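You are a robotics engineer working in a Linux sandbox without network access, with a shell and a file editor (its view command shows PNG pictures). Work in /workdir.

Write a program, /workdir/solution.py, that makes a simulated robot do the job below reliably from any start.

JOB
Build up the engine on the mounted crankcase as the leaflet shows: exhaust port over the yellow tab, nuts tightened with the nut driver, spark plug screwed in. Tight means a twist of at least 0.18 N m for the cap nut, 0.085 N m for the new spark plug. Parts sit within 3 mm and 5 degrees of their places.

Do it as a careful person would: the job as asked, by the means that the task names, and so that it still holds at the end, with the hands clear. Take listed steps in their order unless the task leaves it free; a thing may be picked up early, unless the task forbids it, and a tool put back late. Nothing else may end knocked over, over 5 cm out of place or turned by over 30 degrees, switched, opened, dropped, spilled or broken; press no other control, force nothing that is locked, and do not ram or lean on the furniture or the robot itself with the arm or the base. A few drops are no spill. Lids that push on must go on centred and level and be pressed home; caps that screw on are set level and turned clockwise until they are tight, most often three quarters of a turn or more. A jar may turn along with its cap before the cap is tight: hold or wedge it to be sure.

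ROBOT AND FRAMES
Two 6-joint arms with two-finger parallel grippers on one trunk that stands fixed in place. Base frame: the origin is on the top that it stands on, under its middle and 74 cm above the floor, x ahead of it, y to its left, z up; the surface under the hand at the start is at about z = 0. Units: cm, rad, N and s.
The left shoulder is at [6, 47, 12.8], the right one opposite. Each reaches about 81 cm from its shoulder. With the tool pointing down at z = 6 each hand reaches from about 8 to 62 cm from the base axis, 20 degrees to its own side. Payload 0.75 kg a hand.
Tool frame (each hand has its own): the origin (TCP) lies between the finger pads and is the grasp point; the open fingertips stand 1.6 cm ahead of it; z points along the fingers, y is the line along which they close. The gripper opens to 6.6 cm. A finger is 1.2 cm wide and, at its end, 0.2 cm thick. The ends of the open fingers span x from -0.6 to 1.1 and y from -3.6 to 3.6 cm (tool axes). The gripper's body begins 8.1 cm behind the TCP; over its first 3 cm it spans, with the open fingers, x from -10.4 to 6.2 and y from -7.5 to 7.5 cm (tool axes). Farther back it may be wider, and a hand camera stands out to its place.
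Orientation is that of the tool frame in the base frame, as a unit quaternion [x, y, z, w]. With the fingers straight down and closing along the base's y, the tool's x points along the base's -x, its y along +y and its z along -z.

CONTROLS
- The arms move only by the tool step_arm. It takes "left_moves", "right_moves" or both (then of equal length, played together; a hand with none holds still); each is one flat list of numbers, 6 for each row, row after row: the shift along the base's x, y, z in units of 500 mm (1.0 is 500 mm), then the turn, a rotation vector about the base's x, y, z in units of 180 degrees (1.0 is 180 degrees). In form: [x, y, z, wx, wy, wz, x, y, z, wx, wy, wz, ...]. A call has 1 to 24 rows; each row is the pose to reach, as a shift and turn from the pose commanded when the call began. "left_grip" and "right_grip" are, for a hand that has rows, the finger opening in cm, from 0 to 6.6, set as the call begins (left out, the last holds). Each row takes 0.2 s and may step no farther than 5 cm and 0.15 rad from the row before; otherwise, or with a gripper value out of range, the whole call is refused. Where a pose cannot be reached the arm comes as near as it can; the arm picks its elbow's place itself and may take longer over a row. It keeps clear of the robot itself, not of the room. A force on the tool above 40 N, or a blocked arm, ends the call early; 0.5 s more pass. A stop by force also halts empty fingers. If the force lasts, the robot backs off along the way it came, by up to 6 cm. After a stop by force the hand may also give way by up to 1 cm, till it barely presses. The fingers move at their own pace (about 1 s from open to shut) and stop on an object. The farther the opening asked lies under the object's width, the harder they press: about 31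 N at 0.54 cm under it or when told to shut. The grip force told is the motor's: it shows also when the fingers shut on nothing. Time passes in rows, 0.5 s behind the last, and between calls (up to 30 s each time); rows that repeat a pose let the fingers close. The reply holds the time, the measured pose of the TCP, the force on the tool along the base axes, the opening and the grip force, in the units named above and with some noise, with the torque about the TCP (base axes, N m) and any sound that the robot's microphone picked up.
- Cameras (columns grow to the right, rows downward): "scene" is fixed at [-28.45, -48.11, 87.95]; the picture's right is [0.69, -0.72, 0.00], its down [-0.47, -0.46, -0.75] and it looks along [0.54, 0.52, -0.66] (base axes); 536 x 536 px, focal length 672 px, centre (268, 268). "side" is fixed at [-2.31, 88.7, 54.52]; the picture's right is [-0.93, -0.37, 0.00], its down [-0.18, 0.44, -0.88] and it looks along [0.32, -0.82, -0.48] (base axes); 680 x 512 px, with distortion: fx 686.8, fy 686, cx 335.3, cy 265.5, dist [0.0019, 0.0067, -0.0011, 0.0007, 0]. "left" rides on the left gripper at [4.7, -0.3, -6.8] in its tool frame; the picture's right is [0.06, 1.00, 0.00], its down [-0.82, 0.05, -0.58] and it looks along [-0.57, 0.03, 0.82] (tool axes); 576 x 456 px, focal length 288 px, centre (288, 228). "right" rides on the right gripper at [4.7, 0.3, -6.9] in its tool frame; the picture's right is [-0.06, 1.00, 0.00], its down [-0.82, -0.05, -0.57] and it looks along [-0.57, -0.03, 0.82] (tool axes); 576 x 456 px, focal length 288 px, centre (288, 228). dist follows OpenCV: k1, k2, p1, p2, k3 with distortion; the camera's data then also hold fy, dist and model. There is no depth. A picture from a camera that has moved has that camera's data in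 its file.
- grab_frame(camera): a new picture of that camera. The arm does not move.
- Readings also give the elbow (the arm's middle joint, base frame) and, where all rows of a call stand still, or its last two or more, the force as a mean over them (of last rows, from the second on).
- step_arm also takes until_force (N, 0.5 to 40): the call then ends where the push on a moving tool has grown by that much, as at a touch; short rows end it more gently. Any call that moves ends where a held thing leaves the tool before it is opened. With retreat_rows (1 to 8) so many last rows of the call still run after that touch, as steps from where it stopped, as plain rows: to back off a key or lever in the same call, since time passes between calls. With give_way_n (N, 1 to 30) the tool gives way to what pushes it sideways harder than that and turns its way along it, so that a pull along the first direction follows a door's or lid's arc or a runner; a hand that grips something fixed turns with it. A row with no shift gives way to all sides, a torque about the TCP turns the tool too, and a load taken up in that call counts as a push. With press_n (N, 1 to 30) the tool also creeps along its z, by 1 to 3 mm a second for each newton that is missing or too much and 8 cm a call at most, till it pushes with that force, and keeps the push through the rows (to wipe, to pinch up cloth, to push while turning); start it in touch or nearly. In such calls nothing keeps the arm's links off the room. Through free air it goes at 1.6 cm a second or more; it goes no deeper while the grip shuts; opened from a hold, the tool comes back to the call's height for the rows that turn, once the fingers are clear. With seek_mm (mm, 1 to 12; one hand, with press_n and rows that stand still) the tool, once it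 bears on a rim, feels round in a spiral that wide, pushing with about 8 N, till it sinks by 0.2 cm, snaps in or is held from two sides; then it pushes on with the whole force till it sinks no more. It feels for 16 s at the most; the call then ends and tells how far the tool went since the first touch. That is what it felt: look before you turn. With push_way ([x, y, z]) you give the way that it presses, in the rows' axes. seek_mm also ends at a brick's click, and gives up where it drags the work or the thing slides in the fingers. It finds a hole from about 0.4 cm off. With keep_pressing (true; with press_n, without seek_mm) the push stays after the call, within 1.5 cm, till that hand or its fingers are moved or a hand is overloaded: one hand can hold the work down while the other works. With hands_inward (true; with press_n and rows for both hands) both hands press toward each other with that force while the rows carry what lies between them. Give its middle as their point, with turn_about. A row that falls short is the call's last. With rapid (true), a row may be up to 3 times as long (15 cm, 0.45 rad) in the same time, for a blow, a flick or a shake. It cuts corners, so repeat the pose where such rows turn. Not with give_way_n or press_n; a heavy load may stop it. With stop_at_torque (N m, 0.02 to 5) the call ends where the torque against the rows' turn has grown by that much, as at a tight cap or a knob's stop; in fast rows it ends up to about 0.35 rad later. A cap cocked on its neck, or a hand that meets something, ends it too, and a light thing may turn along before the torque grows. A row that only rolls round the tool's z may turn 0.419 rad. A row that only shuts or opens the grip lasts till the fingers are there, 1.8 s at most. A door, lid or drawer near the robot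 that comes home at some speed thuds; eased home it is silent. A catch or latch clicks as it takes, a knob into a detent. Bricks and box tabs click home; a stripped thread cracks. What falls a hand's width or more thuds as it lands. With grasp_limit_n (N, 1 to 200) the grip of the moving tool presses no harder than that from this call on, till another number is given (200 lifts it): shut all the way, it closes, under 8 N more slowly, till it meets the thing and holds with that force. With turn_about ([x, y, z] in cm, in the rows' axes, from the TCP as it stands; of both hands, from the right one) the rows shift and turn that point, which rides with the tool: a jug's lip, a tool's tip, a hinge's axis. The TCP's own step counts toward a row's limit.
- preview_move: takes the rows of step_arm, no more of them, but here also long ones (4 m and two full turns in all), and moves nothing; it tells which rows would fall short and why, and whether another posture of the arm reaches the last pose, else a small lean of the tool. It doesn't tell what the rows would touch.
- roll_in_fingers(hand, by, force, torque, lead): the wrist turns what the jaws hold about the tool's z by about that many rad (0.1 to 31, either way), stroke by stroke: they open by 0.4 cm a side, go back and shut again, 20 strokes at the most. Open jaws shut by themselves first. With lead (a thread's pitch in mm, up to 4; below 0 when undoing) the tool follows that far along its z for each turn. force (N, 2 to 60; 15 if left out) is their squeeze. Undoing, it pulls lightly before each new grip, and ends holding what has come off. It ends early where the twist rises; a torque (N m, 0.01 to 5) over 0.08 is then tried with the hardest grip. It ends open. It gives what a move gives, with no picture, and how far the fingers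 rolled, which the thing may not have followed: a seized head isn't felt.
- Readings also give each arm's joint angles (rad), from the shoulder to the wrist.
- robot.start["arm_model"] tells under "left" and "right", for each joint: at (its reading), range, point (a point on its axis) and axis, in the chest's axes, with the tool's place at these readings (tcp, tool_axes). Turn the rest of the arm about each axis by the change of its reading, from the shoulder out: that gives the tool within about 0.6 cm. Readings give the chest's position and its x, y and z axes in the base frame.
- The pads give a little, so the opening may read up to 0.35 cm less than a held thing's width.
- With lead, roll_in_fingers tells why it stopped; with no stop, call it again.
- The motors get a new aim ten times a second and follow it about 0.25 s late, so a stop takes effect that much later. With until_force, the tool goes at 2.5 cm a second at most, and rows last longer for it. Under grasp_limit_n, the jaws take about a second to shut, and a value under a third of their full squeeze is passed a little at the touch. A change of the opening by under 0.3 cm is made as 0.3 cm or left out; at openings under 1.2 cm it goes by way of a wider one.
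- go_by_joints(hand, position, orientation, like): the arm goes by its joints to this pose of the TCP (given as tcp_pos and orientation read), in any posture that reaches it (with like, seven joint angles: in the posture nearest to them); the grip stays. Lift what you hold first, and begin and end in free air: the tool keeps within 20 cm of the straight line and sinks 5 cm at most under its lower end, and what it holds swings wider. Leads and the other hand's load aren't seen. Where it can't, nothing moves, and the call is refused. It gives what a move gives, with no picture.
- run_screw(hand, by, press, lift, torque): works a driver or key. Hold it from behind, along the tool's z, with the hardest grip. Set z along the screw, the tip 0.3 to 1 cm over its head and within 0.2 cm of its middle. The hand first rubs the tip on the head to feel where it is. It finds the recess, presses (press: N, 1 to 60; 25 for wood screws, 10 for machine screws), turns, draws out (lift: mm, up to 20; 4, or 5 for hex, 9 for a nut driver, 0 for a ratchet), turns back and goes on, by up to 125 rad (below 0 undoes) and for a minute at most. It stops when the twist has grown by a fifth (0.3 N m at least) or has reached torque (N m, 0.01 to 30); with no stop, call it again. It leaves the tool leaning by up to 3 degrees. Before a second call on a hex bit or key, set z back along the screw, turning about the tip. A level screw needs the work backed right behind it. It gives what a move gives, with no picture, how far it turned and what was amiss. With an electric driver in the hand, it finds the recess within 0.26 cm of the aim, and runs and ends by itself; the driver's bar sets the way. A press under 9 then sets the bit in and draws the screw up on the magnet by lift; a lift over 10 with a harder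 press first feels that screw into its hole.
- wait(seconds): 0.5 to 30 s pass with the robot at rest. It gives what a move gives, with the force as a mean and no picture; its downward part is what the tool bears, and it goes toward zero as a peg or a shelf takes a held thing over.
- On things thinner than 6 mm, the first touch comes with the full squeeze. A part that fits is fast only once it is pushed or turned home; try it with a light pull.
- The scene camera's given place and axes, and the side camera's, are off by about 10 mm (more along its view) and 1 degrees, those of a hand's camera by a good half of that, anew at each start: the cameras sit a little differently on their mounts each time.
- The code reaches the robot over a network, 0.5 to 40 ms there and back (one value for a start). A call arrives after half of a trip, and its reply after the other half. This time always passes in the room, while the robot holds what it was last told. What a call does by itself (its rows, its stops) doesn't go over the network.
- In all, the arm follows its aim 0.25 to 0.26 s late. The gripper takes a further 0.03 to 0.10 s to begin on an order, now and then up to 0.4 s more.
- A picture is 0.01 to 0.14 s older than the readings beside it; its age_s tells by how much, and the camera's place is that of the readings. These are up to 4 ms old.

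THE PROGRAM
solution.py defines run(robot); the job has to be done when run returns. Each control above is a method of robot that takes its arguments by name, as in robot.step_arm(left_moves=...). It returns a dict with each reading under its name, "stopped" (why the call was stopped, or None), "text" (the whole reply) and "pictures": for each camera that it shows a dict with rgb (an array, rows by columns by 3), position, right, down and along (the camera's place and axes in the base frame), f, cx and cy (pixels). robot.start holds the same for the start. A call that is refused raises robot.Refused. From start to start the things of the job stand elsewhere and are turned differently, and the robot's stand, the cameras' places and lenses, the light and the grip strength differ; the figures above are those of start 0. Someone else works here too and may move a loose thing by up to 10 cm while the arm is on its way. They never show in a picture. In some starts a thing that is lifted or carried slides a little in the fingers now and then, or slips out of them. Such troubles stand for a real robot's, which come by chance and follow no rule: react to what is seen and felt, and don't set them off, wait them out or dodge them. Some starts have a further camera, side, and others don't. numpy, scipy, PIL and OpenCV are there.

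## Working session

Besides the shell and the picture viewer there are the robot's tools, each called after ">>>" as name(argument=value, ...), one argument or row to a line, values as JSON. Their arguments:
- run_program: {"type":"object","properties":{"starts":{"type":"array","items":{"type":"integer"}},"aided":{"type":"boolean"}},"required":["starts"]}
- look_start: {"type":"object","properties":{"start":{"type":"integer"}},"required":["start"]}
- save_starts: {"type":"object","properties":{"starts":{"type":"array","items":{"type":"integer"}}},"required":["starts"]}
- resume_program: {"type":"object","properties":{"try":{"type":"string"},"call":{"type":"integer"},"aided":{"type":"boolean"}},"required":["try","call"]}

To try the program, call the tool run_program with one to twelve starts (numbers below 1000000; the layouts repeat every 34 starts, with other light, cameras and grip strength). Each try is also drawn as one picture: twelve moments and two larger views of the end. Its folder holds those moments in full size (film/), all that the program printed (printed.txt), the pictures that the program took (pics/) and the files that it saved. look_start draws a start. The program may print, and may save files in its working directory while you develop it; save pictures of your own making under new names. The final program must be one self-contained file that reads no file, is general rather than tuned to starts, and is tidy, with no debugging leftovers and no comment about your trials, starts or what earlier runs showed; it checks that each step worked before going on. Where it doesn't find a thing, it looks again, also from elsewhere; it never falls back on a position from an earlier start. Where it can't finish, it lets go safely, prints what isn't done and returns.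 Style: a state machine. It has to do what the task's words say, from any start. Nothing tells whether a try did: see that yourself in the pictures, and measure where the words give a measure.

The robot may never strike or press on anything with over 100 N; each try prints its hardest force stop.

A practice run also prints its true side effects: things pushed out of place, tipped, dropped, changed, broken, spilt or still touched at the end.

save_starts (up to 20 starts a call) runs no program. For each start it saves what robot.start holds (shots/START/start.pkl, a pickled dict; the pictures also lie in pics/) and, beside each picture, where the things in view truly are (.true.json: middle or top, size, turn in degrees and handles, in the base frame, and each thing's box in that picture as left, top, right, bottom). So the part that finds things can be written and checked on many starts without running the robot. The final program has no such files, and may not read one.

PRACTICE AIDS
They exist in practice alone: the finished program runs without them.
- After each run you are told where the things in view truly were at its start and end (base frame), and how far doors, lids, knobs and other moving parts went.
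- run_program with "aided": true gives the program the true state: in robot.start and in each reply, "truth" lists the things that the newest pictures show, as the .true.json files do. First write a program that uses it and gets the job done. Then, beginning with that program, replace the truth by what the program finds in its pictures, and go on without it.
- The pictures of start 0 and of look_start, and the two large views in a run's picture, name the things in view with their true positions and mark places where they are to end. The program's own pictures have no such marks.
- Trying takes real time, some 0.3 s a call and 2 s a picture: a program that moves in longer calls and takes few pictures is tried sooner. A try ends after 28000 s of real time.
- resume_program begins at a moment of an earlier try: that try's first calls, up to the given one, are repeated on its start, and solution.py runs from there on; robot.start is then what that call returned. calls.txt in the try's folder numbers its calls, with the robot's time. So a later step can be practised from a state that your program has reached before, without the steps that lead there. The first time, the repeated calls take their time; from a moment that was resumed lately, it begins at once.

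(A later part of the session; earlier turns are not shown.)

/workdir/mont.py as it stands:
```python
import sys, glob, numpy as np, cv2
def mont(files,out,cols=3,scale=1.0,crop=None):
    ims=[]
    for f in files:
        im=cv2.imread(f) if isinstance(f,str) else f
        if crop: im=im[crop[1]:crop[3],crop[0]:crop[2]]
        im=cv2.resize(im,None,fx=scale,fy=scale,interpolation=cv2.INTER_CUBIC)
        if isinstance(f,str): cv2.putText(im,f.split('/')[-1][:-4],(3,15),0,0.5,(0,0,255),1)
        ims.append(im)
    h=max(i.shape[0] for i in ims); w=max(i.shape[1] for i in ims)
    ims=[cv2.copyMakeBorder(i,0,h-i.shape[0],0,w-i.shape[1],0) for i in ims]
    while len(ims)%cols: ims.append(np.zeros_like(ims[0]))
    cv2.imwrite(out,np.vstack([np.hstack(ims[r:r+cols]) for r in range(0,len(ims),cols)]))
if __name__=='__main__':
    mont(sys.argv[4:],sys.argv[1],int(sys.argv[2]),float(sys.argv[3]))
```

```bash
cd /workdir && cat src/l_hands.py
```

```text
# ----------------------------------------------------------------------------- handling things

STUD_END = Shape(turned((0.345, NUT_SEAT - STUD_TOP), (0.335, 0)), gap=0.08)
SIXTH, MOST_TURNS, WRIST_FRICTION, TOUCH = np.pi / 3, 9, 0.1, 0.35


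class Strokes:
    """A hand at the plug, or at the driver that stands on a nut. Angles count clockwise from where strokes begin."""

    def __init__(self, arm, first, span, grasp, thing):
        self.arm, self.first, self.span, self.grasp = arm, first, span, grasp
        self.opening, self.origin = thing.opening(grasp), first @ grasp.tool.inv()
        self.pace = 0.4 if first.R[2, 2] < -0.99 else 0.22

    def hand(self, angle):
        return about(self.origin.p, -angle) @ self.first

    def angle_of(self, pose):
        return wrap(self.origin.yaw - pose.yaw - self.span / 2) + self.span / 2

    @property
    def held(self):
        return self.arm.tool @ self.grasp.tool.inv()

    @property
    def angle(self):
        return self.angle_of(self.held)

    def turn_to(self, angle, pace, **options):
        return self.arm.twist(self.hand(self.angle), self.origin.p, angle - self.angle, pace, **options)

    def go_to(self, angle):
        """Opens the fingers and takes them round the thing."""
        if self.turn_to(angle, self.pace, grip=self.opening, wait=2):
            raise Trouble("the %s hand was stopped between two strokes" % self.arm.side)

    def stroke(self, torque):
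        """Turns the thing with a light grip. Returns whether the torque has ended the stroke."""
        stopped = self.turn_to(self.span, self.pace, grip=0, wait=3, grasp_limit_n=12, stop_at_torque=torque)
        trace("stroke", self.angle / DEG, self.hand(self.angle).to(self.arm.tool)[:3], self.arm.width, self.arm.torque, self.arm.force)
        if abs(self.arm.width - self.grasp.width) > 0.5:
            raise Trouble("the fingers lost what they were turning")
        return bool(stopped)

    def tighten(self, torque):
        """Grips anew and hard, and turns by small steps. Returns whether the torque has been reached."""
        arm, begin = self.arm, self.angle
        begin -= SIXTH * (begin > max(self.span - 30 * DEG, SIXTH))
        arm.set_grip(self.opening)
        arm.anchor()
        self.turn_to(begin, 0.14)
        arm.lower(self.hand(begin), TIP, 0.08)
        arm.set_grip(0, 200)
        for angle in begin + np.arange(2, 31, 2) * DEG:
            if arm.follow([arm.joints_for(self.hand(angle))], rest=1):
                raise Trouble("the %s hand was stopped as it tightened" % arm.side)
            trace("tighten", (angle - begin) / DEG, "lag", (angle - self.angle) / DEG, "M", arm.torque, arm.width, arm.force)
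            if arm.torque > torque:
                arm.glide(self.hand(self.angle - 1.5 * DEG))
                return True
        return False


class Hands(Lookout):
    """Takes things, puts them in their places, and screws them home."""

    def __init__(self, robot):
        super().__init__(robot)
        self.around, self.tried = None, []

    def planner(self, thing):
        return Planner(self.scene, self.arms, thing, self.tried, 0.0 if self.hold else 0.13)

    # taking and letting go

    def hover_over(self, arm, thing, tool, opening):
        """Brings the open hand over a thing, and measures the thing from there."""
        self.travel(arm, over(arm, tool, self.scene.rise_over(thing, tool) + HOVER), opening)
        if not self.confirm(thing, [arm.look()], tilt=0.02, least=0.3 if thing.small and thing.pose.p[2] < DECK else None):
            raise Trouble("the %s is not where it was" % thing.name)

    def reach_round(self, arm, thing, tool, opening):
        """Lowers the open fingers round a thing."""
        self.around = arm, thing, opening
        rise = self.scene.rise_over(thing, tool)
        heights = [rise + HOVER, rise + 0.5] + [rise / 2] * int(1.4 < rise < 5) + [0]
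        for start, end in zip(heights, heights[1:]):
            *via, pose = shaft(arm, tool, start, end)
            arm.lower(pose, TIP, thing.grip.slack / 6 if end else 0.12, via)

    def let_go(self):
        """Opens the fingers that are round a thing, and raises them."""
        (arm, thing, opening), self.around, self.hold = self.around, None, None
        tool = arm.tool
        arm.set_grip(opening, 200)
        rise = self.scene.rise_over(thing, tool) + HOVER
        if rise > 0:
            *via, pose = shaft(arm, tool, 0, rise, 0.8)
            arm.lift(pose, 1.2, via)

    def take(self, thing, arm, grasp):
        """Grips a thing and lifts it. Returns False if it is a nut that holds on its stud."""
        self.tried.append(thing.pose @ grasp.tool)
        self.hover_over(arm, thing, thing.pose @ grasp.tool, thing.opening(grasp))
        tool = thing.pose @ grasp.tool
        self.reach_round(arm, thing, tool, thing.opening(grasp))
        if thing in self.scene.gaskets and grasp.tool(TIP)[2] > -0.3:
            arm.feel_toward(tool.raised(-TOUCH))
        arm.set_grip(0, thing.grip.squeeze)
        trace("gripped", arm.width, grasp.width, arm.tool.to(tool)[:3], arm.force)
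        if thing.small and arm.width < 0.3:
            self.scene.dismissed.append(thing.pose(thing.centre))
        if not thing.grip.widths[0] - 0.4 < arm.width < grasp.width + 0.15:
            raise Trouble("the fingers did not close on the %s as they should" % thing.name)
        self.hold = Hold(arm, thing)
        if thing in self.scene.nuts and thing.pose.p[2] > NUT_SEAT and self.resists_pull():
            self.let_go()
            return False
        self.lift_out(LEAST_LIFT)
        return True

    def shove(self, thing):
        """Pushes a thing a little way along the table."""
        opening = 0.45 * thing.grip.widths[0]
        arm, tool, shift = self.planner(thing).shove(opening)
        self.travel(arm, over(arm, tool, self.scene.rise_over(thing, tool) + HOVER), opening)
        self.reach_round(arm, thing, tool, opening)
        arm.feel_toward(tool.moved(shift), 0.5)
        thing.pose = thing.pose.moved(0.87 * tool.to(arm.tool)[:3] * (1, 1, 0))
        arm.feel_toward(arm.tool.moved(-0.15 * shift))
        self.let_go()

    def lift_out(self, least=0.0):
        """Lifts the held thing straight up till it is free."""
        hold = self.hold
        for attempt in range(4):
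            height = max(self.scene.lift_for(hold.thing, hold.where), 0 if attempt else least)
            if attempt and height < 0.7:
                return
            if height > 0.2:
                hold.arm.lift(hold.arm.tool.raised(height), 0.7)
            self.check_hold()

    def still_holds(self):
        return self.hold is not None and self.hold.arm.width > self.hold.thing.grip.widths[0] - 0.45

    def check_hold(self, hidden=None):
        """Measures how the held thing lies in the fingers, leaving out hidden points. Returns the view, with that thing masked."""
        hold, thing = self.hold, self.hold.thing
        if not self.still_holds():
            raise Trouble("the %s slipped out of the fingers" % thing.name)
        view = hold.arm.look()
        if hidden is not None:
            view.paint(view.free, hidden, 0)
        hold.measure(view, 0.8 if hidden is None else 0.35)
        view.paint(view.free, (view.tool @ hold.pose)(thing.points), 0)
        return view

    # putting

    def put(self, place):
        """Carries the held thing to a place, sets it in and lets go. Returns the arm."""
        hold, arm, thing = self.hold, self.hold.arm, self.hold.thing
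        for attempt in range(4):
            planned, view = self.carry(place)
            seat = self.sight(place, planned, view)
            for height in (1.0, 0.45):
                self.poise(seat, place.depth + height, 0.05 if place.depth else 0.2)
            if place.entry(self, place, seat, attempt) if place.entry else self.slide_home(place, seat):
                thing.pose = upright(planned.p, hold.where.yaw) if place.entry and thing.turns == 6 else planned
                trace("released", seat.to(hold.where)[:3])
                self.let_go()
                return arm
            arm.lift(hold.tool_for(seat, place.depth + HOVER), 0.5)
        raise Trouble("the %s does not go into its place" % thing.name)

    def carry(self, place):
        """Brings the held thing over a seat of the place. Returns that seat, and a view from there."""
        hold, planner, height = self.hold, self.planner(self.hold.thing), place.depth + HOVER
        for _ in range(3):
            cost, seat = planner.best_seat(hold.arm, hold.grasp, place)
            if cost == np.inf:
                break
            trace("carry", cost)
            self.travel(hold.arm, hold.tool_for(seat, height))
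            view = self.check_hold()
            if planner.putting(hold.arm, hold.grasp, place, seat) < cost + 2 and norm(seat.raised(height).to(hold.where)[:3]) < 1.5:
                return seat, view
        raise Trouble("the %s can't be put in its place as it is held" % hold.thing.name)

    def sight(self, place, seat, view):
        """Where a seat is for the hand that took the view."""
        scene = self.scene
        if place.base is None:
            return seat
        if place.base is scene.stand:
            before = scene.stand.pose
            if not self.confirm(scene.stand, [view], 0.5):
                self.travel(view.arm, over(view.arm, view.arm.tool, 9))
                scene.follow_supports(Chart([view, self.check_hold()], before.p[:2] - 15, before.p[:2] + 15, 0.12))
                raise Trouble("the driver's stand is not where it was")
            return scene.stand.pose @ before.inv() @ seat
        error = self.engine_error[view.arm.side]
        if seat.p[2] > NUT_SEAT - 0.3:
            fit = fit_outline([view], scene.head.shape, error @ scene.head.pose, vec(0.15, 0.15, 0.1, 0.003, 0.003, 0.02))
            trace("head", (error @ scene.head.pose).to(fit.pose)[:3], (error @ scene.head.pose).to(fit.pose)[5] / DEG, fit.share, fit.count)
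            if fit.share > 0.35 and fit.count > 40:
                error = fit.pose @ scene.head.pose.inv()
        seat = error @ seat
        if self.hold.thing in scene.nuts:
            end = upright(seat.p + (STUD_TOP - place.poses[0].p[2]) * Z)
            fit = fit_outline([view], STUD_END, end, vec(0.06, 0.06, 0.01, 0, 0, 0), (3, 2, 2))
            trace("stud", end.to(fit.pose)[:3], fit.share, fit.count)
            seat = seat.moved(end.to(fit.pose)[:3] * (fit.share > 0.5))
        if place.base in scene.nuts:
            fit = fit_outline([view], place.base.shape, seat, vec(0.1, 0.1, 0.03, 0, 0, 0.05), (4, 3, 2, 2))
            trace("nut", seat.to(fit.pose)[:3], seat.to(fit.pose)[5] / DEG, fit.share, fit.count)
            seat = seat.moved(seat.to(fit.pose)[:3] * (1, 1, 0) * (fit.share > 0.4))
        return seat

    def poise(self, seat, height, within=0.05):
        """Brings the held thing down to a height over its seat, and centres it."""
        self.hold.arm.lower(self.hold.tool_for(seat, height), self.hold.pose.p, within)

    def probe(self, seat, height, step=0.3, **options):
        """Pushes the held thing down toward a height over its seat. Returns by how much it stays higher."""
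        hold = self.hold
        hold.arm.feel_toward(hold.tool_for(seat, height), step, **options)
        trace("probe", seat.to(hold.where)[:3], "asked", height, hold.arm.force)
        return hold.where.p[2] - seat.p[2] - height

    def slip_on(self, place, seat, attempt):
        """Sets the held thing on the studs, or into a wide hole; after two misses the hand feels round for the way in."""
        hold = self.hold
        if self.probe(seat, place.depth - 0.65) > 0.4 and attempt > 1:
            hold.arm.press(7, seek_mm=4)
            seat = seat.moved(seat.to(hold.where)[:3] * (1, 1, 0))
        if not hold.thing.small:
            self.check_hold()
        return hold.where.p[2] < seat.p[2] + place.depth - 0.3 and self.slide_home(place, seat, firmly=not hold.thing.small)

    def start_thread(self, place, seat, attempt):
        """Presses a nut lightly on its stud and turns it till it catches."""
        arm = self.hold.arm
        tool = self.hold.tool_for(seat, self.probe(seat, -0.1) - 0.48)
        if arm.glide(tool, 0.3) or arm.twist(tool, seat.p, place.twist, 0.1, rest=1):
            arm.anchor()
        trace("entered", seat.to(self.hold.where)[:3], arm.force)
        return self.resists_pull()

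    def resists_pull(self):
        """Tries with a light pull whether a thread has caught."""
        arm, low = self.hold.arm, self.hold.arm.tool
        for height, force in ((0.4, 13), (0.8, 11)):
            stopped = arm.glide(low.raised(height), 0.4, rest=1)
            trace("pulled", height, arm.tool.p[2] - low.p[2], arm.force, arm.width)
            if stopped or arm.force[2] < -force:
                break
            if arm.tool.p[2] - low.p[2] > 0.25:
                return False
        arm.anchor()
        return True

    def rub_in(self, seat, height, radius, twist):
        """Presses the held driver on a rim and rubs it round in a spiral, twisting to and fro, so that it drops in."""
        hold, path = self.hold, []
        self.probe(seat, height)
        for share in np.arange(1, 21) / 20:
            aside = radius * (0.25 + 0.75 * share) * min(1, (1 - share) / 0.15) * turn(4.4 * np.pi * share * Z) @ X
            path.append(hold.arm.joints_for(hold.tool_for(seat.moved(aside, twist * np.sin(8 * np.pi * share) * Z), height)))
        if hold.arm.follow(path, rest=1, rapid=True):
            hold.arm.anchor()

    def engage(self, place, seat, attempt):
        """Works the driver's socket over a nut."""
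        self.rub_in(seat, 0.77, 0.22 + 0.06 * attempt, (9 + 6 * attempt) * DEG)
        return self.probe(seat, 0.3) < 0.55 and self.probe(seat, 0.0) < 0.6 and self.stands_in(seat)

    def drop_in(self, place, seat, attempt):
        """Works the driver into the hole of its stand. Its tip is least well known along the pads, so later tries aim aside."""
        along = unit(np.cross(self.hold.arm.tool.R[:, 1], Z))
        if attempt:
            seat = seat.moved(0.25 * (-1) ** attempt * along)
            self.poise(seat, place.depth + 0.45)
        self.rub_in(seat, place.depth - 0.2, 0.4, 9 * DEG)
        hole = seat(np.r_[ring(1.2, -0.2), ring(1.2, place.depth)])
        return self.probe(seat, place.depth - 0.7) < 0.35 and self.slide_home(place, seat) and self.stands_in(seat, hole)

    def stands_in(self, seat, hidden=None):
        """Looks whether the held driver has really got down to its seat, and has not turned in the fingers."""
        self.check_hold(hidden)
        miss = seat.to(self.hold.where)
        trace("stands in", miss[:3], miss[3:] / DEG)
        return norm(miss[:2]) < 0.6 and miss[2] < 0.4 and self.hold.where.tilt < 7 * DEG

    def slide_home(self, place, seat, firmly=False):
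        """Guides the held thing down to its seat, if firmly then with a push where it sticks. Returns whether it got there."""
        hold, thin = self.hold, self.hold.thing in self.scene.gaskets
        last = max(seat.p[2] - hold.tool_for(seat, 0)(finger_points(0))[:, 2].min(), 0) if thin else -0.15
        for height in [*np.arange(place.depth - 1.8, last + 0.5, -1.3), last]:
            short = self.probe(seat, height, 0.5)
            if short > 0.3:
                short = self.probe(seat, height, 0.5, insist=True)
            if short > 0.45 and firmly:
                hold.arm.press(8, seek_mm=3)
                short = hold.where.p[2] - seat.p[2] - height
            if short > 0.5:
                return False
            hold.arm.settle(hold.tool_for(seat, height), hold.pose.p, 0.1 if thin else 0.25, tries=2)
        return True

    # screwing

    def screw(self, thing, seat, torque):
        """Turns the plug, or the driver that stands on a nut, down to its seat and tight. Returns the arm."""
        arm, first, span, grasp = self.planner(thing).strokes(seat)
        strokes = Strokes(arm, Pose(self.engine_error[arm.side](seat.p) - seat.p) @ first, span, grasp, thing)
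        rise = self.scene.rise_over(thing, first) + HOVER
        gate = min(np.linspace(0, span, 13), key=lambda angle: 0.1 * angle + max(
            strain(arm, pose) + 3 * pose.R[2, 2] for pose in shaft(arm, strokes.hand(angle), 0, rise, 2.5)))
        self.hover_over(arm, thing, strokes.hand(gate), strokes.opening)
        trace("standing", (thing.pose.p - strokes.origin.p), thing.pose.tilt / DEG, arm.side, span / DEG, np.arccos(-first.R[2, 2]) / DEG)
        self.reach_round(arm, thing, strokes.hand(gate), strokes.opening)
        flats, turned_by = strokes.angle_of(thing.pose), 0.0
        while turned_by < MOST_TURNS * 2 * np.pi:
            begin = wrap(flats - 26 * DEG, SIXTH) + 26 * DEG
            strokes.go_to(begin)
            tight = strokes.stroke(0.6 * torque) and strokes.tighten(1.25 * torque + WRIST_FRICTION)
            flats, turned_by = strokes.angle, turned_by + strokes.angle - begin
            if tight:
                trace("tight after", turned_by / DEG)
                thing.pose = upright(seat.p, strokes.held.yaw)
                strokes.go_to(gate)
                self.let_go()
                return arm
        raise Trouble("the %s does not get tight" % thing.name)
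```

```bash
cd /workdir && cat src/m_job.py; cat build.py; cat dev/y1.py dev/y5.py
```

```text
# ----------------------------------------------------------------------------- the job

# A step puts a thing in a place. With a torque it is then screwed down, by so much travel, till it is that tight.
Step = collections.namedtuple("Step", "words thing place torque travel", defaults=(0.0, 0.0))
NUT_TORQUE, NUT_START = 0.18, STUD_TOP - 0.2
PLUG_TORQUE, PLUG_START, PLUG_TRAVEL = 0.085, 0.7, 0.5
TRIES = 9


def leaflet_steps(scene):
    steps = []
    for part, height, count in ((scene.gaskets[0], DECK, 4), (scene.barrel, BARREL_SEAT, 1),
                                (scene.gaskets[1], HEAD_SEAT - GASKET, 4), (scene.head, HEAD_SEAT, 4)):
        place = Place(scene.crankcase, seats_round(height * Z, count), STUD_TOP - height, Hands.slip_on)
        steps.append(Step("fit the " + part.name, part, place))
    for nut, stud in zip(scene.nuts, STUDS):
        place = Place(scene.crankcase, seats_round(np.r_[stud, NUT_START], 24), 0.25, Hands.start_thread, 45 * DEG)
        steps.append(Step("start " + nut.name, nut, place))
    for nut in scene.nuts:
        place = Place(nut, seats_round(0 * Z, 6), NUT, Hands.engage)
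        steps.append(Step("tighten " + nut.name, scene.driver, place, NUT_TORQUE, NUT_START - NUT_SEAT))
    place = Place(scene.stand, seats_round(STAND_FLOOR * Z, 6), STAND_TOP - STAND_FLOOR, Hands.drop_in)
    steps.append(Step("put the driver back", scene.driver, place))
    place = Place(scene.head, seats_round((HEAD - PLUG_START) * Z, 24), PLUG_START, Hands.slip_on)
    return steps + [Step("screw in the spark plug", scene.plug, place, PLUG_TORQUE, PLUG_TRAVEL)]


class Job:
    """The state machine: each state is a method that returns the next state."""

    def __init__(self, robot):
        self.hands, self.refused = Hands(robot), robot.Refused
        self.scene = self.hands.scene
        self.steps, self.left_out = leaflet_steps(self.scene), []
        self.target, self.failures, self.tested = None, 0, False

    @property
    def step(self):
        return self.steps[0]

    def run(self, state):
        while state:
            trace("==", state.__name__, self.steps and self.step.words)
            try:
                state = state()
            except (Trouble, self.refused) as trouble:
                print("Trouble: %s." % trouble)
                trace("TROUBLE", trouble)
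                self.failures += 1
                state = self.recover if self.failures < TRIES + 3 else self.report if state == self.abandon else self.abandon

    def survey(self):
        self.hands.survey()
        self.hands.measure_crankcase()
        return self.find

    def find(self):
        thing = self.step.thing
        return self.decide if thing.pose is not None and self.hands.inspect(thing, self.failures > 0) else self.search

    def search(self):
        self.hands.search(self.step.thing)
        return self.decide

    def decide(self):
        """The thing has just been seen: is it in its place, and has its thread been tested?"""
        thing, place = self.step.thing, self.step.place
        seat = min(place.seats(), key=lambda seat: norm(seat.to(thing.pose)[3:]))
        miss, square = seat.to(thing.pose), thing.turns == 4
        trace("off seat", miss[:3], miss[3:] / DEG)
        if norm(miss[:2]) > 0.6 or not -0.6 - self.step.travel < miss[2] < (0.45 if square else 0.65) \
                or thing.pose.tilt > 7 * DEG or (square and abs(miss[5]) > 8 * DEG):
            return self.take
        if (self.step.torque or place.twist) and not self.tested:
            return self.screw if self.step.torque else self.take
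        thing.pose = upright(seat.p - self.step.travel * Z, seat.yaw if square else thing.pose.yaw)
        if place.base in self.scene.nuts:
            place.base.pose = thing.pose
        return self.advance

    def advance(self):
        done = self.steps.pop(0)
        print("Done: %s." % done.words)
        self.failures, self.tested, self.hands.tried, self.scene.dismissed = 0, False, [], []
        if not self.steps:
            return self.finish
        return self.decide if self.step.thing is done.thing else self.find

    def take(self):
        thing, place = self.step.thing, self.step.place
        planner, lift = self.hands.planner(thing), max(self.scene.lift_for(thing, thing.pose), LEAST_LIFT)
        plan, self.target = planner.transfer(thing.pose, place, lift), place
        if plan is None:
            self.failures += 1
            plan = planner.relay(thing.pose, place, lift) if self.failures < TRIES else None
            self.target = Place(None, [plan.seat]) if plan else place
            plan = plan or planner.transfer(thing.pose, place, lift, limit=2 * FORCED)
        if plan is None:
            return self.shove
        trace("plan", plan.arm.side, plan.cost, plan.grasp.width, plan.grasp.cost, "tilts", *(np.arccos(-(p @ plan.grasp.tool).R[2, 2]) / DEG for p in (thing.pose, plan.seat)), self.target is place)
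        if self.hands.take(thing, plan.arm, plan.grasp):
            return self.put
        self.tested = True
        return self.check(plan.arm)

    def shove(self):
        """No hand can take the thing as it lies; unless it is on the studs or in the stand, it is pushed free."""
        thing = self.step.thing
        if self.failures >= TRIES or self.scene.rim(thing, thing.pose):
            raise Trouble("no hand can take the %s" % thing.name)
        self.hands.shove(thing)
        return self.find

    def put(self):
        arm = self.hands.put(self.target)
        self.tested = self.target.twist > 0
        if self.failures >= TRIES and self.target is not self.step.place:
            return self.give_up
        return self.check(arm) if self.target is self.step.place else self.find

    def check(self, arm):
        """A look by the hand that has just let go. The barrel needs more, since its port doesn't show from above."""
        thing = self.step.thing
        seen = thing is not self.scene.barrel and self.hands.confirm(thing, [arm.look()], 0.2, 0.3, 0.03)
        return self.decide if seen else self.find

    def screw(self):
        step = self.step
        arm = self.hands.screw(step.thing, step.place.seats()[0].raised(-step.travel), step.torque)
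        self.tested = True
        return self.check(arm)

    def recover(self):
        """Gets the hands into a known state, and chooses how to go on."""
        hands, hold = self.hands, self.hands.hold
        for arm in hands.arms:
            arm.anchor()
        if hands.still_holds():
            hands.lift_out()
            fits = hands.planner(hold.thing).best_seat(hold.arm, hold.grasp, self.target)[0] < np.inf
            return self.put if fits and self.failures < TRIES and self.failures % 2 else self.set_down
        if hold:
            near = min([hold.origin, *self.target.seats()], key=lambda pose: norm(pose.to(hold.where)))
            hold.thing.pose = near if norm(near.to(hold.where)[:2]) < 1.5 else upright(hold.where.p * (1, 1, 0), hold.where.yaw)
        if hands.around:
            hands.let_go()
        if self.failures >= TRIES or not self.steps:
            return self.give_up
        return self.find if hands.engine_error else self.survey

    def set_down(self):
        """Puts the held thing down: a large one where it lay, else on the table, if need be as it hangs in the fingers."""
        hold, thing = self.hands.hold, self.hands.hold.thing
        planner, hanging = self.hands.planner(thing), Pose(R=pointing_down(0)) @ hold.pose
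        hanging = hanging.raised(0.3 - min(hanging(thing.points)[:, 2].min(), -TIP_Z))
        choices = itertools.chain([] if thing.small or self.scene.rim(thing, hold.origin) else [[hold.origin]],
                                  *(planner.free_places(hold.where.p, rests) for rests in (thing.rests, [hanging])))
        for place in map(planner.stop_at, choices):
            if planner.best_seat(hold.arm, hold.grasp, place)[0] < np.inf:
                self.target = place
                return self.put
        raise Trouble("there is no place to set down the %s" % thing.name)

    def give_up(self):
        """Only a driver that won't go back into its stand does not end the job."""
        if not self.steps or self.step.place.base is not self.scene.stand:
            return self.finish
        self.left_out.append(self.steps.pop(0))
        self.failures = 0
        return self.find

    def abandon(self):
        """The last resort: what is still held goes straight down to whatever is below it, and is let go there."""
        hands, hold = self.hands, self.hands.hold
        if hands.still_holds():
            room, load, tool = Room(self.scene.bulk(hold.thing)), hold.pose(hold.thing.points), hold.arm.tool
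            while room.clearance(hold.arm, tool, hold.width, load) > 0.3:
                tool = tool.raised(-0.2)
            hold.arm.feel_toward(tool, 0.6)
            hold.thing.pose = hold.where
        if hands.around:
            hands.let_go()
        return self.report

    def finish(self):
        for arm in self.hands.arms:
            self.hands.park(arm)
        return self.report

    def report(self):
        words = [step.words for step in self.left_out + self.steps]
        print("Not done: %s." % "; ".join(words) if words else "The engine is built.")


def run(robot):
    job = Job(robot)
    job.run(job.survey)
import glob,sys,re,ast
def source(): return ''.join(open(f).read() for f in sorted(glob.glob('/workdir/src/[a-z]_*.py')))
def clean():
    out=''.join(l for l in source().splitlines(True) if not l.lstrip().startswith('trace('))
    ast.parse(out); assert 'trace' not in out
    return out
def traced():
    """one file with the logging harness in it"""
    h=open('/workdir/dev/harness.py').read().replace("sys.path[:0]=['/workdir','/workdir/dev']\n","").replace('import build,types','import types').replace('build.source()','SRC')
    y=open('/workdir/dev/y1.py').read().replace('from harness import *\n','')
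    return 'SRC=%r\n'%source()+h+y
if __name__=='__main__':
    open('/workdir/dev/eng.py','w').write(source())
    if 'final' in sys.argv: open('/workdir/solution.py','w').write(clean())
    if 'traced' in sys.argv: open('/workdir/solution.py','w').write(traced())
"""the whole job under the harness"""
from harness import *
import glob
KEY={'base gasket':'base gasket','barrel':'barrel','head gasket':'head gasket','head':'cylinder head','spark plug':'plug','nut driver':'teal'}
def hook(E,job,rob):
    look=E.Arm.look
    def l(s):
        v=look(s)
        if job.steps and job.hands.engine_error:
            th=job.step.thing; key=KEY.get(th.name,'cap nut'); h=job.hands.hold; p=h.where if h else th.pose
            T=[t for t in getattr(rob,'last_truth',[]) if key in t['name']]
            if p is not None and T:
                t=min(T,key=lambda t:E.norm(np.array(t['centre'])-p(th.centre)))
                rob.trace('   truth',t['centre'],t['foot_top_z'],'yaw',t['yaw'],'tilt',t.get('tilt'),'mine',p(th.centre))
            else: rob.trace('   look')
        return v
    E.Arm.look=l
    adv=E.Job.advance; find=E.Job.find
    def advance(s):
        nxt=adv(s); snap(s,rob,'%d'%(14-len(s.steps)),nxt.__name__); return nxt
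    E.Job.advance=advance
    sv=E.Job.survey
    def survey(s):
        nxt=sv(s); pickle.dump(strip(s,rob),open('views.pkl','wb')) if False else None; s.hands.views=[]; snap(s,rob,'0','find'); return nxt
    E.Job.survey=survey
def snap(job,rob,name,state):
    for a in job.hands.arms: a.robot=None
    r,job.refused=job.refused,None
    try: pickle.dump((job,rob.n,state),open(f'snap_{name}.pkl','wb'))
    finally:
        job.refused=r
        for a in job.hands.arms: a.robot=rob
    rob.trace('SNAP',name,'call',rob.n,'real %.0f'%(time.time()-rob.t0))
def start(robot,resume=None):
    E=load_module()
    if resume:
        job,n,state=pickle.load(open(resume,'rb')); rob=Proxy(robot,n); job.refused=robot.Refused
        for a in job.hands.arms: a.robot=rob
        fresh=E.Scene()
        for a,b in zip(job.scene.things,fresh.things):
            pose=a.pose; a.__dict__.update(b.__dict__); a.pose=pose
        job.steps=E.leaflet_steps(job.scene)[-len(job.steps):]
    else:
        rob=Proxy(robot); job=E.Job(rob); state='survey'
    E.trace=rob.trace; record_moves(E); hook(E,job,rob)
    return E,job,rob,state
def limits(E,job,rob,minutes,tries=4):
    tr=E.trace
    def trace(*a):
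        tr(*a)
        if a[0]=='==' and time.time()-rob.t0>60*minutes: raise TimeUp()
    E.trace=trace
class TimeUp(Exception): pass
def run(robot):
    E,job,rob,state=start(robot); limits(E,job,rob,110,7)
    try: job.run(getattr(job,state))
    except TimeUp: rob.trace('TIME UP')
    except Exception: rob.trace(traceback.format_exc()); raise
"""recovery test: each kind of thing is let fall once on its first carry"""
from y1 import *
def run(robot):
    E,job,rob,state=start(robot); H=job.hands; rng=np.random.default_rng(start_number()+5)
    S=job.steps; job.steps=S[:6]+[S[8]]+S[12:]
    E.TRIES=6; dropped=set(); st={'arm':False}
    carry=E.Hands.carry; play=E.Arm.play
    def c(s,place):
        st['arm']=s.hold.thing.name not in dropped
        try: return carry(s,place)
        finally: st['arm']=False
    def p(s,aims,grip=None,**o):
        if st['arm'] and H.hold and H.hold.arm is s and len(aims)>2:
            st['arm']=False; dropped.add(H.hold.thing.name)
            k=int(rng.integers(1,min(7,len(aims)))); play(s,aims[:k],grip,**o)
            w=H.hold.where; rob.trace('XDROP',H.hold.thing.name,'row',k,'of',len(aims),w.p,w.tilt/E.DEG)
            play(s,[s.aim]*3,min(6.6,s.width+0.8)); play(s,[s.aim],0)
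            return 'the held thing left the tool'
        return play(s,aims,grip,**o)
    E.Hands.carry=c; E.Arm.play=p
    def give_up(s):
        rob.trace('XGIVEUP',s.steps and s.step.words)
        if not s.steps: return s.finish
        s.left_out.append(s.steps.pop(0)); s.failures=0; s.tight=False; H.tried=[]
        return s.find if s.steps else s.finish
    E.Job.give_up=give_up
    tr=E.trace
    def trace(*a):
        tr(*a)
        if a[0]=='==' and time.time()-rob.t0>60*85: raise TimeUp()
    E.trace=trace
    try: job.run(getattr(job,state))
    except TimeUp: rob.trace('TIME UP')
    except Exception: rob.trace(traceback.format_exc()); raise
```

```bash
cd /workdir && python3 build.py && cat src/d_calibrate.py | head -70; cd dev; timeout 400 python3 fake.py 0 3 2>&1 | tail -20; cat a9.py
```

```text
# ----------------------------------------------------------------------------- calibration

CALIBRATION_SPREAD = np.r_[vec(1, 0.7, 0.7, 3, 3, 3) * DEG, [0.6] * 3, [0.5 * DEG] * 3, [0.12] * 3, [0.25 * DEG] * 2]
TABLE_COLOUR = vec(118, 140, 113)


def balance_colours(arm, views):
    """Takes the cast out of a camera's pictures and brightens dim ones. Above the fingers they show mostly the table."""
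    gain = TABLE_COLOUR / np.median([view.rgb[:150] for view in views], (0, 1, 2))
    gain /= min(gain.mean(), 1)
    trace("gain", arm.side, gain)
    arm.gain = arm.gain * gain
    for view in views:
        view.rgb = amplified(view.rgb, gain)


def table_mask(rgb):
    red, green, blue = np.moveaxis(cv2.GaussianBlur(rgb, (0, 0), 1).astype(np.float32) + 1, -1, 0)
    return ((green > 1.06 * red) & (green < 1.7 * red) & (green > 1.04 * blue) & (green > 50)).astype(np.uint8)


def feature_tracks(views):
    """Spots seen in several views, each as a list of (view, pixel, whether it lies on the table top)."""
    sift, matcher = cv2.SIFT_create(contrastThreshold=0.008, enable_precise_upscale=True), cv2.BFMatcher()
    pixels, looks, on_table, parent = [], [], [], {}
    for view in views:
        grey = cv2.cvtColor(view.rgb, cv2.COLOR_RGB2GRAY)
        spots, descriptors = sift.detectAndCompute(grey, cv2.erode(view.free, np.ones((9, 9))))
        room = cv2.distanceTransform(table_mask(view.rgb), cv2.DIST_L2, 3)
        pixels.append(np.array([s.pt for s in spots]))
        looks.append(descriptors)
        on_table.append([room[int(s.pt[1]), int(s.pt[0])] > 1.5 * s.size + 2 for s in spots])

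    def root(item):
        while parent.setdefault(item, item) != item:
            item = parent[item]
        return item

    for a, b in itertools.combinations([k for k in range(len(views)) if len(pixels[k]) > 12], 2):
        pairs = np.array([(m.queryIdx, m.trainIdx) for m, rival in matcher.knnMatch(looks[a], looks[b], k=2)
                          if m.distance < 0.75 * rival.distance])
        if len(pairs) >= 12:
            _, agree = cv2.findEssentialMat(pixels[a][pairs[:, 0]], pixels[b][pairs[:, 1]], LENS, cv2.RANSAC, 0.999, 0.8, 300)
            if agree is not None and agree.sum() >= 10:
                for i, j in pairs[agree.ravel() > 0]:
                    parent[root((a, i))] = root((b, j))
    tracks = {}
    for k, i in list(parent):
        tracks.setdefault(root((k, i)), []).append((k, pixels[k][i], on_table[k][i]))
    return [track for track in tracks.values() if len({k for k, _, _ in track}) == len(track)]


def rough_mount(arm, width, image):
    """The shift of the camera on its mount that puts the open fingers' tips where the picture shows them."""
    grey = cv2.GaussianBlur(image[..., 1], (0, 0), 1)
    dark = cv2.morphologyEx((grey < 0.55 * np.median(grey[:150])).astype(np.uint8), cv2.MORPH_OPEN, np.ones((3, 3)))
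    labels, tips = cv2.connectedComponents(dark)[1], []
    for columns in (slice(60, 280), slice(296, 516)):
        half = labels[:, columns]
        rows, cols = np.nonzero(half == 1 + np.bincount(half[300:].ravel(), minlength=2)[1:].argmax())
        if not len(rows):
            raise Trouble("the %s camera does not show the fingers" % arm.side)
        tips.append((columns.start + cols[rows == rows.min()].mean(), rows.min() - 1))
    corners, shift = np.array([(0.854, side * (width / 2 + 0.11), TIP_Z) for side in (-1, 1)]), np.zeros(3)
    for _ in range(4):
        camera = arm.mount.moved(shift)
        shift += np.linalg.lstsq(pixel_gradient(camera, corners).reshape(4, 3), (project(camera, corners) - tips).ravel(),
                                 rcond=None)[0]
   port on table False 1
   port on table True 2
   port on engine False 1
   port on engine True 2
   The engine is built.
016_start2 sim 1009 calls 439 cpu 57
   port on table False 1
   port on table True 2
   port on engine False 1
   port on engine True 2
   The engine is built.
016_start4 sim 1007 calls 436 cpu 59
   port on table False 1
   port on table True 2
   port on engine False 1
   port on engine True 2
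   The engine is built.
016_start8 sim 935 calls 416 cpu 55
from rv import *
rows=[]
for n in range(510,1837,34):
    for side in('left','right'):
        im=cv2.imread(f'/workdir/shots/{n}/pics/000_{side}.png'); g=im.astype(np.float32).mean(-1)
        m=table_mask(im[...,::-1])>0
        gr=np.hypot(g[1:-1,2:]-g[1:-1,:-2],g[2:,1:-1]-g[:-2,1:-1])
        rows.append((side,np.median(g[m]) if m.any() else 0,n,m.mean(),np.percentile(gr,98),np.median(im[m],0)[::-1] if m.any() else 0,(im.max(-1)>252).mean(),im))
for side in('left','right'):
    R=sorted((r for r in rows if r[0]==side),key=lambda r:r[1])
    print(side,' '.join('%.0f/%.0f'%(r[1],r[4]) for r in R)); print(' mask',min(r[3] for r in R),max(r[3] for r in R),'sat',max(r[6] for r in R))
R=sorted((r for r in rows if r[0]=='left'),key=lambda r:r[4]); R=R[:3]+R[-3:]
cv2.imwrite('../view/a.png',np.vstack([np.hstack([r[-1] for r in R[k:k+3]]) for k in(0,3)])); print([r[1:6] for r in R])
```

```bash
cd /workdir/dev && cat > a13.py <<'EOF'
from rv import *
rows=[]
for n in range(510,1837,34):
    o=[n]
    for side in('left','right'):
        im=cv2.imread(f'/workdir/shots/{n}/pics/000_{side}.png'); g=im.astype(np.float32).mean(-1)
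        gr=np.hypot(g[1:-1,2:]-g[1:-1,:-2],g[2:,1:-1]-g[:-2,1:-1])
        o+=[np.median(im[:150],(0,1))[::-1].astype(int).tolist(),int(np.percentile(gr,98))]
    print(*o)
EOF
python3 a13.py; cd ..; python3 build.py traced
```

```text
510 [131, 173, 150] 71 [144, 166, 129] 55
544 [143, 168, 142] 79 [122, 146, 118] 57
578 [157, 177, 144] 92 [160, 176, 135] 80
612 [110, 132, 102] 46 [93, 103, 75] 29
646 [146, 153, 115] 60 [129, 149, 120] 61
680 [151, 175, 143] 81 [140, 159, 128] 54
714 [110, 138, 113] 65 [106, 129, 103] 59
748 [132, 152, 128] 70 [115, 129, 102] 49
782 [152, 155, 117] 57 [136, 149, 115] 62
816 [141, 164, 133] 95 [137, 158, 121] 64
850 [153, 175, 144] 85 [136, 160, 135] 58
884 [119, 146, 121] 78 [100, 117, 91] 45
918 [154, 174, 136] 90 [112, 127, 93] 50
952 [164, 182, 145] 103 [118, 131, 106] 47
986 [148, 176, 147] 70 [145, 158, 125] 65
1020 [140, 163, 133] 68 [117, 135, 104] 59
1054 [144, 162, 120] 66 [105, 108, 79] 45
1088 [118, 141, 117] 88 [99, 129, 108] 59
1122 [158, 176, 135] 63 [119, 134, 101] 63
1156 [150, 172, 138] 54 [108, 121, 91] 47
1190 [142, 163, 130] 58 [115, 134, 107] 57
1224 [158, 191, 165] 86 [137, 165, 134] 59
1258 [120, 137, 107] 108 [107, 135, 112] 46
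1292 [148, 171, 145] 97 [116, 137, 112] 61
1326 [120, 147, 128] 75 [116, 135, 113] 67
1360 [170, 193, 162] 85 [122, 138, 107] 53
1394 [137, 159, 131] 81 [101, 121, 95] 56
1428 [162, 188, 162] 98 [124, 145, 119] 58
1462 [149, 179, 149] 80 [161, 168, 126] 69
1496 [122, 145, 121] 70 [116, 133, 105] 61
1530 [139, 163, 134] 67 [129, 149, 118] 61
1564 [124, 153, 136] 68 [116, 143, 120] 64
1598 [126, 156, 129] 47 [112, 138, 112] 57
1632 [122, 138, 105] 63 [96, 107, 77] 45
1666 [138, 168, 145] 65 [112, 136, 115] 59
1700 [147, 169, 140] 71 [131, 144, 118] 51
1734 [147, 170, 139] 92 [134, 157, 125] 59
1768 [122, 147, 119] 81 [109, 132, 108] 39
1802 [135, 158, 132] 117 [160, 181, 145] 79
1836 [97, 126, 102] 77 [123, 141, 106] 58
```

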